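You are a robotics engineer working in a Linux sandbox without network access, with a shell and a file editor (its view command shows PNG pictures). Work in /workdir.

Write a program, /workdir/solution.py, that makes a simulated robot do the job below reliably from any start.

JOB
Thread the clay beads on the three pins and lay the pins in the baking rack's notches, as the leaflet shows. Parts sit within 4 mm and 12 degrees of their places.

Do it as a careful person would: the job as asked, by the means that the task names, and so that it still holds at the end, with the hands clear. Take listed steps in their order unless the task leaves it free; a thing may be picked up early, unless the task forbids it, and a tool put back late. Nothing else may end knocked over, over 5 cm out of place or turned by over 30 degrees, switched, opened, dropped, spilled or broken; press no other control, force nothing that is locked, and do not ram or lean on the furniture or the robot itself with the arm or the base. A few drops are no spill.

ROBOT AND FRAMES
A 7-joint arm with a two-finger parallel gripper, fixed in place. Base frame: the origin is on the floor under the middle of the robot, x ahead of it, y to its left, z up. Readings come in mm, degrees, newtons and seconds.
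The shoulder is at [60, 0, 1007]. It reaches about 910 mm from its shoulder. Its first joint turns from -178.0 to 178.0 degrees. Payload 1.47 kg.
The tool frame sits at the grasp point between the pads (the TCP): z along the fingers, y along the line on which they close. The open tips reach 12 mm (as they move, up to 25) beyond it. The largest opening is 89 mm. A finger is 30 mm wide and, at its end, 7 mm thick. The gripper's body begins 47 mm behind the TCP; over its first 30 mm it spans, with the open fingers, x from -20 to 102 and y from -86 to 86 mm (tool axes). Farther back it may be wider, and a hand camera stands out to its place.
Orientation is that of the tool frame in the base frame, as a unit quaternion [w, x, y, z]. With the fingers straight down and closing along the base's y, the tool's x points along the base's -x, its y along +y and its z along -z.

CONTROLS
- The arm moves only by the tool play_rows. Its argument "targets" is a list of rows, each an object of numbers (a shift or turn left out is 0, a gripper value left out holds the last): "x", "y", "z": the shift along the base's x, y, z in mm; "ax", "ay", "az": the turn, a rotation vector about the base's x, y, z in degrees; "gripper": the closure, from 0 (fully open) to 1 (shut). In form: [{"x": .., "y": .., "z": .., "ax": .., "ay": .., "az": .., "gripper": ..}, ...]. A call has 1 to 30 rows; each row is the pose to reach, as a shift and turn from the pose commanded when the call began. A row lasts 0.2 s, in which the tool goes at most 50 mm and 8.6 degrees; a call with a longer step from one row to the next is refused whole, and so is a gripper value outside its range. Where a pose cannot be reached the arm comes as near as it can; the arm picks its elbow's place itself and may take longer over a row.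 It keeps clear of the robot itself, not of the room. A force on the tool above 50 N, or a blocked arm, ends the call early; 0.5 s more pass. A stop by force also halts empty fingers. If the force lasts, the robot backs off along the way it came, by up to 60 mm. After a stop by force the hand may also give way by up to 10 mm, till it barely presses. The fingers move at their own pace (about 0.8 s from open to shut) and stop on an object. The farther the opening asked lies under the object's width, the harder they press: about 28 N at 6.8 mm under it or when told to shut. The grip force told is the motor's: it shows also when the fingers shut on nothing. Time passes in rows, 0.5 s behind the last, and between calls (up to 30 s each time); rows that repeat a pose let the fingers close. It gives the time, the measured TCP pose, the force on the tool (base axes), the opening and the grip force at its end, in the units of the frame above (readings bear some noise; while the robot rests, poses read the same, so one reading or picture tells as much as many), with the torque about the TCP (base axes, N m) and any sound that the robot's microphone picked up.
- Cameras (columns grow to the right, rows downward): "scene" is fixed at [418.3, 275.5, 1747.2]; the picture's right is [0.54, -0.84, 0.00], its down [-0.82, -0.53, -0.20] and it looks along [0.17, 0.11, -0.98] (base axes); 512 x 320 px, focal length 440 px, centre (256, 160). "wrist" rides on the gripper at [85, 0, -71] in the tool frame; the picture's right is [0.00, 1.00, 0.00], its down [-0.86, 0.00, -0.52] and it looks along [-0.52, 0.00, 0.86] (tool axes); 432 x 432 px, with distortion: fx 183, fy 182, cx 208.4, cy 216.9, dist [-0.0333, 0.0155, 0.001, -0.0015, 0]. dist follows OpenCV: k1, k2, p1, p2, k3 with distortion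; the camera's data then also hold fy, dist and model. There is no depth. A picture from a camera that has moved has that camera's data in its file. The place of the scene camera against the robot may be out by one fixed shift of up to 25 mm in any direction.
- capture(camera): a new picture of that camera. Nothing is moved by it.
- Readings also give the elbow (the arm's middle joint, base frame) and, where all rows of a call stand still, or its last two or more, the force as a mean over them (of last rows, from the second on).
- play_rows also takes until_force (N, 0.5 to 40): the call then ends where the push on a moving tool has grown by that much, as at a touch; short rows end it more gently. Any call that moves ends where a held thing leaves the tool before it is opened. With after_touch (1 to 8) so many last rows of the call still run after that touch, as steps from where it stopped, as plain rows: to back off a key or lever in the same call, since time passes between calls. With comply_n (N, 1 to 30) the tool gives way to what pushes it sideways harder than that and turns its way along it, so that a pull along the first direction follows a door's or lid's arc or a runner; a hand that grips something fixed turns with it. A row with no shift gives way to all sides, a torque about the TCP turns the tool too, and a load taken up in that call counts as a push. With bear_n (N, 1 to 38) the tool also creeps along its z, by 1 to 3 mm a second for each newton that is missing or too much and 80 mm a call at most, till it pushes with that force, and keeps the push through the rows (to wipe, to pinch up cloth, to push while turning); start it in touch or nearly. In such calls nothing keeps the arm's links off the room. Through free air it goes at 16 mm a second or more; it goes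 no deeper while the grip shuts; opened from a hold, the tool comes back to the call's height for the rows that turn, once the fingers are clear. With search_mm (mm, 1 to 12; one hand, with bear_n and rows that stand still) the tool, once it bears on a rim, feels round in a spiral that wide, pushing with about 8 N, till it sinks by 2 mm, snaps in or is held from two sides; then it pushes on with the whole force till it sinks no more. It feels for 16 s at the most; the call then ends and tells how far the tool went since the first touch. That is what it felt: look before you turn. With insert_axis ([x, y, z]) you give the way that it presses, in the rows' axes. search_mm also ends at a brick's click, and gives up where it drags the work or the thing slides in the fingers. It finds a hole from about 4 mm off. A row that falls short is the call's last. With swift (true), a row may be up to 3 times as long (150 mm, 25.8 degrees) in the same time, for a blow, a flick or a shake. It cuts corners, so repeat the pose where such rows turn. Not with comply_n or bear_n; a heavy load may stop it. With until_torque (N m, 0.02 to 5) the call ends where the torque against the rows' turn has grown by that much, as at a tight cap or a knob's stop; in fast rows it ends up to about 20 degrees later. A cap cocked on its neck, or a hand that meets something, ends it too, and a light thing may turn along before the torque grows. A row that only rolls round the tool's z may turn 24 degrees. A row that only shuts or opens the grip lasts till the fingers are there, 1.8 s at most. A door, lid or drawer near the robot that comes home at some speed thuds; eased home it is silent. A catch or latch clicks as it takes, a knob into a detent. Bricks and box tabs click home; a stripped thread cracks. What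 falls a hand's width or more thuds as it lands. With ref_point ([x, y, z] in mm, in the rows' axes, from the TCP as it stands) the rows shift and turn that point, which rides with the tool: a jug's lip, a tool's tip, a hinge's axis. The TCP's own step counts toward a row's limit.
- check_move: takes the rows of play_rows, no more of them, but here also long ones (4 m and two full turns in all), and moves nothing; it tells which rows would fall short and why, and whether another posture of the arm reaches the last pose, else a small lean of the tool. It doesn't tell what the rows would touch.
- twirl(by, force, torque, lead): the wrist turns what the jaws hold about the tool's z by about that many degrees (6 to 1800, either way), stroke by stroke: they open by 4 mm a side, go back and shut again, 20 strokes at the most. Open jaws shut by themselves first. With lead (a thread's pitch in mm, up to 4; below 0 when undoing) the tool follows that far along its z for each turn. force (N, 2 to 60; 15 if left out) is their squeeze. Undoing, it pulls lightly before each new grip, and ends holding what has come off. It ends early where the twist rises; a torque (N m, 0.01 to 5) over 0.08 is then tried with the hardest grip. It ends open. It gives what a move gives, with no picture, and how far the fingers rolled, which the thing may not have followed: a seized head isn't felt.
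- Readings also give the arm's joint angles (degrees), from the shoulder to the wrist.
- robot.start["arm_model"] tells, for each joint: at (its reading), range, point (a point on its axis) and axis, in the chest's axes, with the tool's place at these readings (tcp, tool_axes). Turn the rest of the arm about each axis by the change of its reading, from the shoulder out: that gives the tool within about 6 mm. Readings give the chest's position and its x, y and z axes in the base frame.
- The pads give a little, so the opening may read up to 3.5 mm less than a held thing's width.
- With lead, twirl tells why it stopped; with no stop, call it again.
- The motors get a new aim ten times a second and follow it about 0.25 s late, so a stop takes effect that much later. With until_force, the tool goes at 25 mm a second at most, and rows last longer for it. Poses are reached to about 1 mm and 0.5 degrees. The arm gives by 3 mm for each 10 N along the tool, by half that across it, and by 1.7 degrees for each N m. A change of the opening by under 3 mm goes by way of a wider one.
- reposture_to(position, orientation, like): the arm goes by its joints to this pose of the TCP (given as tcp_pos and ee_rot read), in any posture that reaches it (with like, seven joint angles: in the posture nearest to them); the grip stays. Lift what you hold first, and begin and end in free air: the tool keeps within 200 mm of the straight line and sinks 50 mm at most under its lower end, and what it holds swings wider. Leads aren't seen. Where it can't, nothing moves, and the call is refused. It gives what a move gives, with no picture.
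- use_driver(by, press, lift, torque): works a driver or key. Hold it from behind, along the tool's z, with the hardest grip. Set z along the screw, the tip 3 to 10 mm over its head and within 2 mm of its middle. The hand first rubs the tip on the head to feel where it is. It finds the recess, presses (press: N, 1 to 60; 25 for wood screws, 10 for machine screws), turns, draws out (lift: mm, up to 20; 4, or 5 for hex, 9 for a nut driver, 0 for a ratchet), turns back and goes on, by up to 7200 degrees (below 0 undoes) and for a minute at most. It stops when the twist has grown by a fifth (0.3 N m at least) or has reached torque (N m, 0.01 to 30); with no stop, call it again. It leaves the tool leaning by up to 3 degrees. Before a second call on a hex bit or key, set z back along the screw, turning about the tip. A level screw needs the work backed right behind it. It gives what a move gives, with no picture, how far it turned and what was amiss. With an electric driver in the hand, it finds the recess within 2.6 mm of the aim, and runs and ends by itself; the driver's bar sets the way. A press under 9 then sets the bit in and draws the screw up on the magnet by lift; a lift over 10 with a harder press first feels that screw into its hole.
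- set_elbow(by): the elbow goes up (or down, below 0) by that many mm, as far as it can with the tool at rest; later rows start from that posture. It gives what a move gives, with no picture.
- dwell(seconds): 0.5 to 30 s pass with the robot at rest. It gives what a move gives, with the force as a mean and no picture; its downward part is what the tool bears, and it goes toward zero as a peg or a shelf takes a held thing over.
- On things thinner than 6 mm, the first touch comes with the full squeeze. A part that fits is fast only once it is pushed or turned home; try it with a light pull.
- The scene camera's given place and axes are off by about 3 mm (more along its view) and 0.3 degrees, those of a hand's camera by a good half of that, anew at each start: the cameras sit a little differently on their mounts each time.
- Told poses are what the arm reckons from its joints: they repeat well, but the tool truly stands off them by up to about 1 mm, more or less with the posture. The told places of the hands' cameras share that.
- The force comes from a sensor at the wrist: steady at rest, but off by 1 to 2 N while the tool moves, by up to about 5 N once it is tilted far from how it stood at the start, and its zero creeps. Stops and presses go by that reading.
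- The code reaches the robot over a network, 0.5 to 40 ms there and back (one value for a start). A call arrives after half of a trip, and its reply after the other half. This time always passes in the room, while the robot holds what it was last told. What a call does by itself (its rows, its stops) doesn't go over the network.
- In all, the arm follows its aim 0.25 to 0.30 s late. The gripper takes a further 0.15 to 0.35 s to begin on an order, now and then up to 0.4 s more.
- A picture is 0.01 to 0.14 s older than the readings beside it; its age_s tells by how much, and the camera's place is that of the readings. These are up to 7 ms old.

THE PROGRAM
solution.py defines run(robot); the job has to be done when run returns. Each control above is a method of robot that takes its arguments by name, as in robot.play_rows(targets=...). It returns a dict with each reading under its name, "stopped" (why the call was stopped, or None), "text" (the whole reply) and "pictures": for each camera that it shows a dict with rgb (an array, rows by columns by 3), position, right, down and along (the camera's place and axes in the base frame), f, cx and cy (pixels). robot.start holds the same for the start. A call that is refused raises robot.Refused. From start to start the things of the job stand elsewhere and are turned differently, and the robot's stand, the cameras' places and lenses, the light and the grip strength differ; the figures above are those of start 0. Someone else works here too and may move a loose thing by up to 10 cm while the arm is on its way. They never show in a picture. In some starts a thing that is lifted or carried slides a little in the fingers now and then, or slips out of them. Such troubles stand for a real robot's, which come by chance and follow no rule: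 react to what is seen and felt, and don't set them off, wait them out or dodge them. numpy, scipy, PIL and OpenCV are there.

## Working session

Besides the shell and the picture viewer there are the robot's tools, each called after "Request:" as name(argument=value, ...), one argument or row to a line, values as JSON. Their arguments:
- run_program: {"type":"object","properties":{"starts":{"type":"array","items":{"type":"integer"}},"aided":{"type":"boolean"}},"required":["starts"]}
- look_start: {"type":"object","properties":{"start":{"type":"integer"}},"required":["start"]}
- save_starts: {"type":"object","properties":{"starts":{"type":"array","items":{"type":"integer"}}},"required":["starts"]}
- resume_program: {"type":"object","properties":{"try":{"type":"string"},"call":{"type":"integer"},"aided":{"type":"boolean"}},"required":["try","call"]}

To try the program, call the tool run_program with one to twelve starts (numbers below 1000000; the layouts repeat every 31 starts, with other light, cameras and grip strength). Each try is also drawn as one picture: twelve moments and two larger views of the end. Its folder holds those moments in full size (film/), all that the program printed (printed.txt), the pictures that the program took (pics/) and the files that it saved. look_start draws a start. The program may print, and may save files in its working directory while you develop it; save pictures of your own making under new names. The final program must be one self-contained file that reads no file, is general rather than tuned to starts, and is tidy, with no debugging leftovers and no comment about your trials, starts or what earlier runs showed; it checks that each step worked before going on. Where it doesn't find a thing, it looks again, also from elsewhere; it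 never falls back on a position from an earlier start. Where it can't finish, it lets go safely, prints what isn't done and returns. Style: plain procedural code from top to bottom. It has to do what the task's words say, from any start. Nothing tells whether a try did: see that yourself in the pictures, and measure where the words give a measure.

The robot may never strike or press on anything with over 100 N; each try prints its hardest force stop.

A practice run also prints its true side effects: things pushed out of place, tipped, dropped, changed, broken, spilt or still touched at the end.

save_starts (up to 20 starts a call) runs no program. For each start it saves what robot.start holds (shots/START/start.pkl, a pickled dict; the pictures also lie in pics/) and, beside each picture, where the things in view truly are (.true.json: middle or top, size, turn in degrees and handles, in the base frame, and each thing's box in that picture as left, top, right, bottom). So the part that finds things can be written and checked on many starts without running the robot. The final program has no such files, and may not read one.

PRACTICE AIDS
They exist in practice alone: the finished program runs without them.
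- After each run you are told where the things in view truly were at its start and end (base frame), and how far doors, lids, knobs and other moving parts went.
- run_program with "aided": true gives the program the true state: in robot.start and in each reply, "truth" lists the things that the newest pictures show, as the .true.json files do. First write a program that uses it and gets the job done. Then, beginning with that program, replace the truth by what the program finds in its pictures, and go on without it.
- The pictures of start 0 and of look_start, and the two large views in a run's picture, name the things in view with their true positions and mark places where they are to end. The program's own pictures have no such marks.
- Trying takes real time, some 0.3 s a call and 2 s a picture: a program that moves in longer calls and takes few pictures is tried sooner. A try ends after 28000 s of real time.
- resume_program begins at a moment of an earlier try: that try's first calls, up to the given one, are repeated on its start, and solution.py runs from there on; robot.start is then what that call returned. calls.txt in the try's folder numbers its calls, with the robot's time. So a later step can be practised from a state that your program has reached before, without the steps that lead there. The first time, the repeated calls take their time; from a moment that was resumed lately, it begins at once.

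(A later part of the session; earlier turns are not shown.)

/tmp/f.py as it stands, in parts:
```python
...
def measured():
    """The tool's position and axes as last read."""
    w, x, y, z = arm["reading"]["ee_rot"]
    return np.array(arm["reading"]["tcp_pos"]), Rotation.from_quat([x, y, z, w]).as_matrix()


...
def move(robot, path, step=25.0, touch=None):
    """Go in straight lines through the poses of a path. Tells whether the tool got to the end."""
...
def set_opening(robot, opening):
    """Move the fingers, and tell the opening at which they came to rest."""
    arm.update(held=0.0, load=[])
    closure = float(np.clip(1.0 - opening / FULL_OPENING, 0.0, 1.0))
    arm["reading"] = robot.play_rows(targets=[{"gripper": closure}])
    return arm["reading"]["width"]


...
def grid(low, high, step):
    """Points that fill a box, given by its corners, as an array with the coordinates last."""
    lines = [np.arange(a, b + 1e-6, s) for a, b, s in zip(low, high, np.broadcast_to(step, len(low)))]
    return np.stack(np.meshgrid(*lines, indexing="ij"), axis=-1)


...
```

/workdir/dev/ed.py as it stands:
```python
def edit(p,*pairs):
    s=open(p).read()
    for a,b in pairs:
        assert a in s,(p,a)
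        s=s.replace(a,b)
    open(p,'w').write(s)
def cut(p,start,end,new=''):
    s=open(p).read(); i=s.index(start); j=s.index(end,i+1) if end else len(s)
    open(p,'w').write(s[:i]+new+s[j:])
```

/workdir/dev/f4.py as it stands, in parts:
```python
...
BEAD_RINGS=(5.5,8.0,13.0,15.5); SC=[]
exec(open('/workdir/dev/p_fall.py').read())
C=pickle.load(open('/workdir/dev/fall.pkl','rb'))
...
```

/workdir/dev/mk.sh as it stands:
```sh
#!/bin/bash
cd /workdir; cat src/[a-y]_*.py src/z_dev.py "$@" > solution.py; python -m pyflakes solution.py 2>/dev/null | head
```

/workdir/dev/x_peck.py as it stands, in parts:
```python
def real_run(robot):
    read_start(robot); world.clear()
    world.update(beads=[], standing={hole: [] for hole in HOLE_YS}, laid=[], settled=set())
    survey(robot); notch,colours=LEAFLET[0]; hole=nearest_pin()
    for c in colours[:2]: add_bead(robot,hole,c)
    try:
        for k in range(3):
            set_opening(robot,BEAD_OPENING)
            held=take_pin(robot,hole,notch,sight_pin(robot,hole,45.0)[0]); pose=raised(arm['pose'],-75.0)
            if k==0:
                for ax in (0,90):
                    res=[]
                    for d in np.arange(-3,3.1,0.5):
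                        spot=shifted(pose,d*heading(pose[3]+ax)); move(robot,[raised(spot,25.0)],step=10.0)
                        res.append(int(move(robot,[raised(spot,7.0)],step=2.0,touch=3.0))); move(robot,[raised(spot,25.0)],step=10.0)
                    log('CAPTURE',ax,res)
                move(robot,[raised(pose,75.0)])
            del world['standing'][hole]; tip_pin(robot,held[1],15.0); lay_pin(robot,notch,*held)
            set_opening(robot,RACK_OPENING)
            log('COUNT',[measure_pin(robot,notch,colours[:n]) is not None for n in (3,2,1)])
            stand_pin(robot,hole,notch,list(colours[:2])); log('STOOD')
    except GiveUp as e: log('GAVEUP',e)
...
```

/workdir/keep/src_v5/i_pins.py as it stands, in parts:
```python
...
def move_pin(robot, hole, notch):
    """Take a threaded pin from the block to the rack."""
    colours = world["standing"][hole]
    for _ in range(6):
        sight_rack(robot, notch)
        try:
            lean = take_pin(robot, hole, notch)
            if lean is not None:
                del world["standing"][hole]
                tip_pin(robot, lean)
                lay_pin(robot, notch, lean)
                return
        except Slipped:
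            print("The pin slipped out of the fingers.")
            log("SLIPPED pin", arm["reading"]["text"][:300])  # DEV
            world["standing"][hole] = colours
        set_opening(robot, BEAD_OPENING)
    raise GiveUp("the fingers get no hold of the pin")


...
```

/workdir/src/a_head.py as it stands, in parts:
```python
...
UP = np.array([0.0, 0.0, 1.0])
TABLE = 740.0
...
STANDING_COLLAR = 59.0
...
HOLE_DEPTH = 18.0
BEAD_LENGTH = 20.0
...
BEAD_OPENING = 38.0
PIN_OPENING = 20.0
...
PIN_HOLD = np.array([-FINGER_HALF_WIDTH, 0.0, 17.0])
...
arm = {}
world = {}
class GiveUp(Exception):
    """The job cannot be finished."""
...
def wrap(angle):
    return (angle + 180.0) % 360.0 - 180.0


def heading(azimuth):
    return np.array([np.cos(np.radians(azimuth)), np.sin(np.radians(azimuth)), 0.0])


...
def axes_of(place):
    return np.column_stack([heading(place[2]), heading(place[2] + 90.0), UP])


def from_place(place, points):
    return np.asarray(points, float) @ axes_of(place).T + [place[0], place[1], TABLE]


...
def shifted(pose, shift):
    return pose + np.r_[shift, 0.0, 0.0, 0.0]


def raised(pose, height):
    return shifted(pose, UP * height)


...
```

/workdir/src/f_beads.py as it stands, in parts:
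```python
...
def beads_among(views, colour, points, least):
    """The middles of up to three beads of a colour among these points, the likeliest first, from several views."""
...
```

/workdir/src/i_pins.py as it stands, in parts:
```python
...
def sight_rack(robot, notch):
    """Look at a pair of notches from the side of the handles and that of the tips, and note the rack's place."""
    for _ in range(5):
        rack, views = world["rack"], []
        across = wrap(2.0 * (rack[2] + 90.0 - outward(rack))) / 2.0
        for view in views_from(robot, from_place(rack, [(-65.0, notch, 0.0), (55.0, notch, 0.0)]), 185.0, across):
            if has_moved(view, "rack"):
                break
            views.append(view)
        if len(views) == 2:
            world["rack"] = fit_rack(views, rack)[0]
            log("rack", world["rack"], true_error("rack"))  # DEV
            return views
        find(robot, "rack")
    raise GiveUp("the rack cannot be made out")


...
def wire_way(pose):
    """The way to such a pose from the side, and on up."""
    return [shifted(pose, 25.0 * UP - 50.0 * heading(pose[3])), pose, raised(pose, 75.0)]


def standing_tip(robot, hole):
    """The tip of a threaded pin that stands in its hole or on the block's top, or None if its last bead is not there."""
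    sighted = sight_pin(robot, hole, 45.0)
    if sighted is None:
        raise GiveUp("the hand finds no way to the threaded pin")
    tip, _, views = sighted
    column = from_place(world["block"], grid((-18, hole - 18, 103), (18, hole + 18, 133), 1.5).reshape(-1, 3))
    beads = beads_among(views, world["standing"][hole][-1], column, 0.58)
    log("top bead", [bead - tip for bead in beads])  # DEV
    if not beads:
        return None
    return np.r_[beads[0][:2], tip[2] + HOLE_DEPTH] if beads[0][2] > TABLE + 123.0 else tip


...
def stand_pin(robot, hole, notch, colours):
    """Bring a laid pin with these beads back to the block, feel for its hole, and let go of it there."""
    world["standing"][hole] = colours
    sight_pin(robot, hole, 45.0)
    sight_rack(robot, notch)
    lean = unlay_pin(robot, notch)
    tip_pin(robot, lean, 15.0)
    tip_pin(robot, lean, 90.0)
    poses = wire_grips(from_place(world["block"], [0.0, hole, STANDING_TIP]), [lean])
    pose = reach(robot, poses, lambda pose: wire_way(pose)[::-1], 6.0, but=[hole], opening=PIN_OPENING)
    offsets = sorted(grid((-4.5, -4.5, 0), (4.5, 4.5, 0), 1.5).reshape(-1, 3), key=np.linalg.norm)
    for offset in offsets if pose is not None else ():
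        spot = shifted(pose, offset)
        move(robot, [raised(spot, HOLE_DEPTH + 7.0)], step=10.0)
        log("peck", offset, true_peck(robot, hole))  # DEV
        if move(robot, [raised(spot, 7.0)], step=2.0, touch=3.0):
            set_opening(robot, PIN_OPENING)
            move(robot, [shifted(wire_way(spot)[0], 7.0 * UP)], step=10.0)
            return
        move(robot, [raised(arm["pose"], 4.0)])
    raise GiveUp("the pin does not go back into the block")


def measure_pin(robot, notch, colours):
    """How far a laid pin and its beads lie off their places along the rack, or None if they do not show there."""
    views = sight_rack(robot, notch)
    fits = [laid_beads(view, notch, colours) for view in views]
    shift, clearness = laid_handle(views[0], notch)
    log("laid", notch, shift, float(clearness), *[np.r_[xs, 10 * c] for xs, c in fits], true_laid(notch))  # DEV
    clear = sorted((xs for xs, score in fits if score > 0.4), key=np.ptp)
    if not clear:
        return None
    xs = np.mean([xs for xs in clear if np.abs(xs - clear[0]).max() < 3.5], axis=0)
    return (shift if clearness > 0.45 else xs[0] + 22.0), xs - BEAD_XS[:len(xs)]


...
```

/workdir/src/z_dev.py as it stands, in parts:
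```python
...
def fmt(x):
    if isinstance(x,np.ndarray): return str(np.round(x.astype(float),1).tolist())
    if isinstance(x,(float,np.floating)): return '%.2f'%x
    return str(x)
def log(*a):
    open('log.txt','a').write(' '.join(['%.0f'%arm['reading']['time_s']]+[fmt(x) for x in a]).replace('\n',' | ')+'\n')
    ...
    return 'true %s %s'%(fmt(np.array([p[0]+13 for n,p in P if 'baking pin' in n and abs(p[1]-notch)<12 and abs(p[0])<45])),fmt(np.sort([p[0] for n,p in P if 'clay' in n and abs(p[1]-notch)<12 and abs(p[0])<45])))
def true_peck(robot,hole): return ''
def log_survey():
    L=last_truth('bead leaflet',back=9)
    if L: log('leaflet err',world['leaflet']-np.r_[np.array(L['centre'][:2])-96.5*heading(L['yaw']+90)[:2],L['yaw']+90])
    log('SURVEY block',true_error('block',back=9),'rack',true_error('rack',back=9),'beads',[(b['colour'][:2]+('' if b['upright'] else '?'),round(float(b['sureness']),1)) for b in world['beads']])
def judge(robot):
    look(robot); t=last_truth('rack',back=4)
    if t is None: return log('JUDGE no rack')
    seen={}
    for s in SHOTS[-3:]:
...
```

```bash
cd /workdir && python3 - <<'E'
import re,glob,numpy as np
v=[]
for f in sorted(glob.glob('runs/0[234]*/log.txt')):
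    if '/049' in f: continue
    for l in open(f):
        if ' laid ' in l:
            m=re.findall(r'\[([-\d., ]+)\]',l)
            try: s=[float(x.split(',')[-1]) for x in m[:2]]
            except: continue
            v.append((max(s),min(s),f))
v.sort(); print(len(v)); print(v[:12]); print(np.percentile([x[1] for x in v],[0,1,5,50]))
E
python3 - <<'E'
import sys; sys.path.insert(0,'/workdir/dev')
import os; os.chdir('/workdir')
from ed import *
edit('src/i_pins.py',('if score > 0.4), key','if score > 0.54), key'),
('''    """The tip of a threaded pin that stands in its hole or on the block's top, or None if its last bead is not there."""''',
 '''    """The tip of a threaded pin that stands in its hole or on the block, or None if its last bead is not there."""'''),
('''    column = from_place(world["block"], grid((-18, hole - 18, 103), (18, hole + 18, 133), 1.5).reshape(-1, 3))
    beads = beads_among(views, world["standing"][hole][-1], column, 0.58)
''','''    colours = world["standing"][hole]
    seat = from_place(world["block"], [0.0, hole, STANDING_COLLAR + BEAD_LENGTH * (len(colours) - 0.5)])
    beads = beads_among(views, colours[-1], seat + grid((-18, -18, -6), (18, 18, 24), 1.5).reshape(-1, 3), 0.58)
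'''),
('if beads[0][2] > TABLE + 123.0 else tip','if beads[0][2] > seat[2] + 14.0 else tip'))
cut('src/i_pins.py','    offsets = sorted(grid((-4.5','def measure_pin(','''    offsets = [np.zeros(3)] + [radius * heading(turn + 20.0 * radius) for radius in (1.5, 3.0) for turn in range(0, 360, 60)]
    for offset in offsets if pose is not None else ():
        spot = shifted(pose, offset)
        move(robot, [raised(spot, HOLE_DEPTH + 8.0)], step=10.0)
        log("peck", offset, true_peck(robot, hole))  # DEV
        if move(robot, [raised(spot, 9.0)], step=0.6, touch=2.5):
            set_opening(robot, PIN_OPENING)
            move(robot, [raised(wire_way(spot)[0], 9.0)], step=10.0)
            set_opening(robot, BEAD_OPENING)
            if standing_tip(robot, hole) is None:
                break
            return
        log("stop", arm["pose"][2] - spot[2], arm["reading"]["contact_force"])  # DEV
        move(robot, [raised(arm["pose"], 4.0)])
    raise GiveUp("the pin does not go back into the block")


''')
edit('dev/x_peck.py',('            if k==0:\n','            if False:\n'),('range(3):\n            set_op','range(5):\n            set_op'))
open('dev/x_peck.py','a').write('''
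def true_peck(robot,hole):
    r=robot.capture(camera='wrist'); tr=r['truth']; b=[t for t in tr if 'block' in t['name']]
    p=sorted([t for t in tr if 'baking pin' in t['name']],key=lambda t:np.linalg.norm(np.array(t['centre'])-arm['pose'][:3]+55*UP))
    if not b or not p: return 'not seen'
    h=from_place([*b[0]['centre'][:2],world['block'][2]+wrap(2*(b[0]['yaw']-world['block'][2]))/2],[0,hole,0]); A=axes_of([0,0,arm['pose'][3]])
    grip=measured()[0]+measured()[1]@PIN_HOLD
    return 'centre-hole %s grip-hole %s tilt %s'%(fmt((np.array(p[0]['centre'])-h)@A),fmt((grip-h)@A),p[0]['tilt'])
''')
E
dev/mk.sh dev/x_peck.py
```

```text
454
[(6.8, 6.7, 'runs/036_start49/log.txt'), (6.9, 6.7, 'runs/020_start1/log.txt'), (6.9, 6.7, 'runs/036_start42/log.txt'), (7.0, 6.8, 'runs/020_start1/log.txt'), (7.1, 6.3, 'runs/020_start1/log.txt'), (7.1, 6.5, 'runs/020_start1/log.txt'), (7.1, 6.7, 'runs/036_start49/log.txt'), (7.2, 6.7, 'runs/036_start42/log.txt'), (7.3, 6.4, 'runs/020_start1/log.txt'), (7.3, 6.4, 'runs/036_start42/log.txt'), (7.3, 6.5, 'runs/036_start42/log.txt'), (7.3, 6.5, 'runs/036_start42/log.txt')]
[6.3 6.5 7.  8.7]
```

Request:
run_program(
  starts=[2,7,11],
  aided=true,
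)

```text
start 2: the program ran to its end; ended at 719 s after 558 calls; force stops 0; side effects: none; picture: runs/051_start2/film.png
truly, at the start (base frame, mm): steel baking rack middle [610.0, 63.0, 763.0], turned -95.0 degrees; baking pin middle [572.0, 165.0, 818.0], turned -90.0 degrees; red clay bead middle [569.0, -53.0, 750.0], turned -141.0 degrees; white clay bead middle [622.0, -66.0, 750.0], turned 169.0 degrees; red clay bead middle [627.0, 236.0, 750.0], turned 107.0 degrees; baking pin middle [622.0, 165.0, 818.0], turned -90.0 degrees; blue clay bead middle [648.0, -24.0, 750.0], turned 136.0 degrees; yellow clay bead middle [421.0, -203.0, 750.0], turned -93.0 degrees; green clay bead middle [555.0, -106.0, 750.0], turned -129.0 degrees; baking pin middle [672.0, 165.0, 818.0], turned -90.0 degrees; orange clay bead middle [471.0, 109.0, 750.0], turned 16.0 degrees; purple clay bead middle [463.0, 8.0, 750.0], turned 173.0 degrees; white clay bead middle [694.0, -210.0, 750.0], turned 2.0 degrees; drilled pin block middle [622.0, 165.0, 754.0], turned -90.0 degrees; dark green clay log middle [541.0, 409.0, 760.0], turned -110.0 degrees; medium red clay log middle [625.0, 358.0, 760.0], turned 40.0 degrees
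truly, at the end (base frame, mm): steel baking rack middle [610.0, 63.0, 763.0], turned -95.0 degrees; baking pin middle [572.0, 165.0, 818.0], turned 29.0 degrees; red clay bead middle [569.0, -53.0, 750.0], turned -141.0 degrees; white clay bead middle [622.0, -66.0, 750.0], turned 169.0 degrees; red clay bead middle [627.0, 236.0, 750.0], turned 107.0 degrees; baking pin middle [622.0, 168.0, 818.0], turned -88.0 degrees; blue clay bead middle [648.0, -24.0, 750.0], turned 136.0 degrees; yellow clay bead middle [421.0, -203.0, 750.0], turned -93.0 degrees; green clay bead middle [555.0, -106.0, 750.0], turned -129.0 degrees; baking pin middle [672.0, 170.0, 818.0], turned -88.0 degrees; orange clay bead middle [573.0, 166.0, 809.0], turned 5.0 degrees; purple clay bead middle [573.0, 166.0, 829.0], turned 150.0 degrees; white clay bead middle [694.0, -210.0, 750.0], turned 2.0 degrees; drilled pin block middle [622.0, 168.0, 754.0], turned -88.0 degrees; medium red clay log middle [625.0, 358.0, 760.0], turned 40.0 degrees; dark green clay log middle [541.0, 409.0, 760.0], turned -110.0 degrees

start 7: the program ran to its end; ended at 241 s after 168 calls; force stops 0; side effects: none; picture: runs/051_start7/film.png
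truly, at the start (base frame, mm): steel baking rack middle [581.0, -122.0, 763.0], turned -179.0 degrees; baking pin middle [564.0, 58.0, 818.0], turned -96.0 degrees; red clay bead middle [394.0, -242.0, 750.0], turned -105.0 degrees; white clay bead middle [669.0, -282.0, 750.0], turned -77.0 degrees; red clay bead middle [433.0, -162.0, 750.0], turned 39.0 degrees; baking pin middle [614.0, 53.0, 818.0], turned -96.0 degrees; blue clay bead middle [680.0, -58.0, 750.0], turned 54.0 degrees; yellow clay bead middle [664.0, -351.0, 750.0], turned 110.0 degrees; green clay bead middle [533.0, -289.0, 750.0], turned 176.0 degrees; baking pin middle [664.0, 48.0, 818.0], turned -96.0 degrees; orange clay bead middle [605.0, -432.0, 750.0], turned -49.0 degrees; purple clay bead middle [607.0, -274.0, 750.0], turned -25.0 degrees; white clay bead middle [693.0, -124.0, 750.0], turned -134.0 degrees; drilled pin block middle [614.0, 53.0, 754.0], turned -96.0 degrees; medium red clay log middle [625.0, 208.0, 760.0], turned 40.0 degrees; dark green clay log middle [541.0, 259.0, 760.0], turned -110.0 degrees
truly, at the end (base frame, mm): steel baking rack middle [582.0, -122.0, 763.0], turned -179.0 degrees; baking pin middle [565.0, 59.0, 818.0], turned -106.0 degrees; red clay bead middle [394.0, -242.0, 750.0], turned -105.0 degrees; white clay bead middle [669.0, -282.0, 750.0], turned -77.0 degrees; red clay bead middle [433.0, -162.0, 750.0], turned 39.0 degrees; baking pin middle [614.0, 53.0, 818.0], turned -96.0 degrees; blue clay bead middle [680.0, -58.0, 750.0], turned 54.0 degrees; yellow clay bead middle [664.0, -351.0, 750.0], turned 110.0 degrees; green clay bead middle [533.0, -289.0, 750.0], turned 176.0 degrees; baking pin middle [664.0, 48.0, 818.0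], turned -96.0 degrees; orange clay bead middle [565.0, 59.0, 809.0], turned -79.0 degrees; purple clay bead middle [565.0, 59.0, 829.0], turned -98.0 degrees; white clay bead middle [693.0, -124.0, 750.0], turned -134.0 degrees; drilled pin block middle [614.0, 53.0, 754.0], turned -96.0 degrees; medium red clay log middle [625.0, 208.0, 760.0], turned 40.0 degrees; dark green clay log middle [541.0, 259.0, 760.0], turned -110.0 degrees

start 11: the program ran to its end; ended at 736 s after 542 calls; force stops 0; side effects: none; picture: runs/051_start11/film.png
truly, at the start (base frame, mm): steel baking rack middle [607.0, -209.0, 763.0], turned -99.0 degrees; baking pin middle [618.0, -10.0, 818.0], turned -72.0 degrees; red clay bead middle [515.0, -438.0, 750.0], turned 153.0 degrees; white clay bead middle [470.0, -281.0, 750.0], turned 63.0 degrees; red clay bead middle [706.0, -356.0, 750.0], turned 38.0 degrees; baking pin middle [665.0, 5.0, 818.0], turned -72.0 degrees; blue clay bead middle [741.0, -169.0, 750.0], turned 108.0 degrees; yellow clay bead middle [467.0, -192.0, 750.0], turned 151.0 degrees; green clay bead middle [542.0, -382.0, 750.0], turned -146.0 degrees; baking pin middle [713.0, 20.0, 818.0], turned -72.0 degrees; orange clay bead middle [493.0, -92.0, 750.0], turned -31.0 degrees; purple clay bead middle [613.0, -451.0, 750.0], turned -36.0 degrees; white clay bead middle [634.0, -91.0, 750.0], turned -173.0 degrees; drilled pin block middle [665.0, 5.0, 754.0], turned -72.0 degrees; medium red clay log middle [625.0, 158.0, 760.0], turned 40.0 degrees; dark green clay log middle [541.0, 209.0, 760.0], turned -110.0 degrees
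truly, at the end (base frame, mm): steel baking rack middle [607.0, -207.0, 763.0], turned -98.0 degrees; baking pin middle [618.0, -10.0, 818.0], turned -76.0 degrees; red clay bead middle [515.0, -438.0, 750.0], turned 153.0 degrees; white clay bead middle [470.0, -281.0, 750.0], turned 63.0 degrees; red clay bead middle [706.0, -356.0, 750.0], turned 38.0 degrees; baking pin middle [665.0, 5.0, 818.0], turned -73.0 degrees; blue clay bead middle [741.0, -169.0, 750.0], turned 108.0 degrees; yellow clay bead middle [467.0, -192.0, 750.0], turned 151.0 degrees; green clay bead middle [542.0, -382.0, 750.0], turned -146.0 degrees; baking pin middle [713.0, 20.0, 818.0], turned -73.0 degrees; orange clay bead middle [619.0, -10.0, 809.0], turned -70.0 degrees; purple clay bead middle [619.0, -10.0, 829.0], turned -66.0 degrees; white clay bead middle [634.0, -91.0, 750.0], turned -173.0 degrees; drilled pin block middle [665.0, 5.0, 754.0], turned -73.0 degrees; medium red clay log middle [625.0, 158.0, 760.0], turned 40.0 degrees; curved blue clay log middle [626.0, 236.0, 760.0], turned -165.0 degrees
```

```bash
cd /workdir
for d in runs/051_*; do echo "== $d"; grep -E "COUNT|STOOD|GAVEUP|peck| stop |top bead|MISSED|LAY|NO REACH|SLIP" $d/log.txt | cut -d' ' -f2- | cut -c1-110 ; done
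```

```text
== runs/051_start11
LAY 0.99 0.00 0.00
COUNT [False, True, True]
peck [0.0, 0.0, 0.0] centre-hole [1.5, 0.5, 103.0] grip-hole [0.7, 1.1, 159.1] tilt 0
stop 18.11 [-1.4, -3.7, -2.0]
peck [1.3, 0.7, 0.0] centre-hole [2.5, 1.5, 103.0] grip-hole [2.3, 1.8, 158.9] tilt 0
stop 19.01 [-1.4, -3.6, -0.6]
peck [0.0, 1.5, 0.0] centre-hole [1.5, 2.5, 103.0] grip-hole [1.3, 2.6, 158.8] tilt 0
stop 19.01 [-1.4, -3.8, -1.0]
peck [-1.3, 0.7, 0.0] centre-hole [-0.5, 1.4, 103.0] grip-hole [-1.1, 2.0, 158.6] tilt 0
top bead [array([  0.59313192,   0.76606874, -54.6386649 ])]
STOOD
LAY 1.07 0.00 0.00
COUNT [False, True, True]
peck [0.0, 0.0, 0.0] centre-hole [1.8, 0.6, 102.0] grip-hole [0.9, 0.9, 158.9] tilt 0
stop 18.81 [-1.6, -3.8, -1.1]
peck [1.3, 0.7, 0.0] centre-hole [3.8, -0.3, 103.0] grip-hole [3.0, 0.6, 158.9] tilt 0
stop 19.41 [-1.0, -3.6, -0.6]
peck [0.0, 1.5, 0.0] centre-hole [1.8, 0.6, 103.0] grip-hole [1.0, 1.7, 159.2] tilt 0
stop 18.81 [-0.9, -3.7, -1.3]
peck [-1.3, 0.7, 0.0] centre-hole [0.8, 0.6, 103.0] grip-hole [-0.5, 1.4, 159.1] tilt 0
top bead [array([  0.5263395 ,  -1.14883325, -55.60402516])]
STOOD
LAY 0.99 0.00 0.00
COUNT [False, True, True]
peck [0.0, 0.0, 0.0] centre-hole [0.8, 0.6, 103.0] grip-hole [0.8, 0.8, 159.6] tilt 0
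stop 18.11 [-1.1, -3.4, -1.9]
peck [1.3, 0.7, 0.0] centre-hole [2.8, 0.7, 103.0] grip-hole [2.1, 1.1, 159.0] tilt 0
stop 19.21 [-1.2, -3.9, -0.7]
peck [0.0, 1.5, 0.0] centre-hole [0.8, 2.6, 102.0] grip-hole [1.0, 2.4, 158.7] tilt 0
stop 19.21 [-1.1, -3.9, -0.7]
peck [-1.3, 0.7, 0.0] centre-hole [-0.2, 0.6, 103.0] grip-hole [-0.2, 1.7, 158.6] tilt 0
top bead [array([  0.45815431,   0.58357411, -54.57713262])]
STOOD
LAY 0.94 0.00 0.00
COUNT [False, True, True]
peck [0.0, 0.0, 0.0] centre-hole [1.8, -0.4, 103.0] grip-hole [1.3, 0.4, 159.1] tilt 0
top bead [array([  0.67314579,  -1.2268122 , -54.66209945])]
STOOD
LAY 1.04 0.00 0.00
COUNT [False, True, True]
peck [0.0, 0.0, 0.0] centre-hole [0.8, -0.4, 102.0] grip-hole [0.5, 0.4, 159.2] tilt 0
top bead [array([  0.80940962,   0.65459974, -55.01000923])]
STOOD
== runs/051_start2
LAY 0.94 20.00 0.00
COUNT [False, True, True]
peck [0.0, 0.0, 0.0] centre-hole [0.8, -0.5, 101.0] grip-hole [1.3, -0.9, 159.2] tilt 0
stop 19.31 [-1.5, -0.9, -1.6]
peck [1.3, 0.7, 0.0] centre-hole [1.8, -0.8, 102.0] grip-hole [3.1, -1.4, 159.3] tilt 0
stop 20.61 [-1.3, -0.9, -0.9]
peck [0.0, 1.5, 0.0] centre-hole [1.2, 0.4, 101.0] grip-hole [2.2, 0.5, 159.0] tilt 0
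top bead [array([ -0.44012942,   0.51606443, -54.1980706 ])]
STOOD
LAY 1.01 20.00 0.00
COUNT [False, True, True]
peck [0.0, 0.0, 0.0] centre-hole [1.8, -0.8, 102.0] grip-hole [1.6, -1.1, 158.6] tilt 0
top bead [array([ -1.18107303,  -1.32331546, -54.2701708 ])]
STOOD
LAY 1.16 20.00 0.00
COUNT [False, True, True]
peck [0.0, 0.0, 0.0] centre-hole [1.8, -0.8, 104.0] grip-hole [1.6, -0.8, 159.4] tilt 1
stop 18.11 [-1.3, -1.1, -0.6]
peck [1.3, 0.7, 0.0] centre-hole [3.1, -0.2, 104.0] grip-hole [3.2, -1.0, 159.5] tilt 0
stop 18.31 [-1.0, -1.1, -0.9]
peck [0.0, 1.5, 0.0] centre-hole [1.2, 0.4, 104.0] grip-hole [2.0, 0.6, 159.4] tilt 0
stop 16.81 [-1.2, -1.3, -1.8]
peck [-1.3, 0.7, 0.0] centre-hole [-0.1, -0.2, 104.0] grip-hole [0.6, -0.4, 159.1] tilt 0
top bead [array([  0.24728387,  -0.69719617, -53.7231733 ])]
STOOD
LAY 0.94 20.00 0.00
COUNT [False, True, True]
peck [0.0, 0.0, 0.0] centre-hole [2.4, -2.1, 103.0] grip-hole [1.6, -2.0, 158.6] tilt 0
stop 19.11 [-1.6, -1.5, -1.5]
peck [1.3, 0.7, 0.0] centre-hole [4.0, -0.5, 103.0] grip-hole [3.4, -0.6, 159.0] tilt 0
stop 18.91 [-0.8, -1.4, -1.6]
peck [0.0, 1.5, 0.0] centre-hole [1.8, -0.8, 103.0] grip-hole [2.1, -0.8, 158.9] tilt 0
top bead [array([  0.2469335 ,   0.23891501, -54.22510679])]
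STOOD
LAY 0.94 20.00 0.00
COUNT [False, True, True]
peck [0.0, 0.0, 0.0] centre-hole [2.4, -2.1, 102.0] grip-hole [2.2, -2.2, 158.9] tilt 1
stop 19.81 [-1.4, -1.5, -1.5]
peck [1.3, 0.7, 0.0] centre-hole [1.8, -0.8, 102.0] grip-hole [2.2, -0.6, 159.1] tilt 0
stop 19.91 [-1.3, -1.3, -1.1]
peck [0.0, 1.5, 0.0] centre-hole [3.1, -0.2, 102.0] grip-hole [2.7, -0.7, 158.9] tilt 0
stop 20.01 [-1.3, -1.7, -1.7]
peck [-1.3, 0.7, 0.0] centre-hole [-0.1, -0.2, 102.0] grip-hole [0.4, -1.0, 159.3] tilt 1
top bead [array([ -0.3162115 ,   0.22070081, -54.20630782])]
STOOD
== runs/051_start7
LAY 1.07 0.00 0.00
COUNT [False, True, True]
peck [0.0, 0.0, 0.0] centre-hole [0.7, -0.3, 102.0] grip-hole [1.0, -0.1, 158.4] tilt 0
stop 18.41 [0.8, 0.5, -0.5]
peck [1.3, 0.7, 0.0] centre-hole [0.8, 0.7, 103.0] grip-hole [2.3, 0.7, 159.0] tilt 0
top bead [array([  0.33174497,  -0.36118249, -54.46637533])]
STOOD
GAVEUP the fingers have lost what they held
```

```bash
cd /workdir && ls && wc -l src/*
```

```text
dev
keep
pics
runs
shots
solution.py
src
src_v0
start0
view
  153 src/a_head.py
  104 src/b_clear.py
  302 src/c_move.py
  220 src/d_see.py
  107 src/e_mat.py
  236 src/f_beads.py
  106 src/g_track.py
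  202 src/h_beads.py
  376 src/i_pins.py
   56 src/z_dev.py
 1862 total
```

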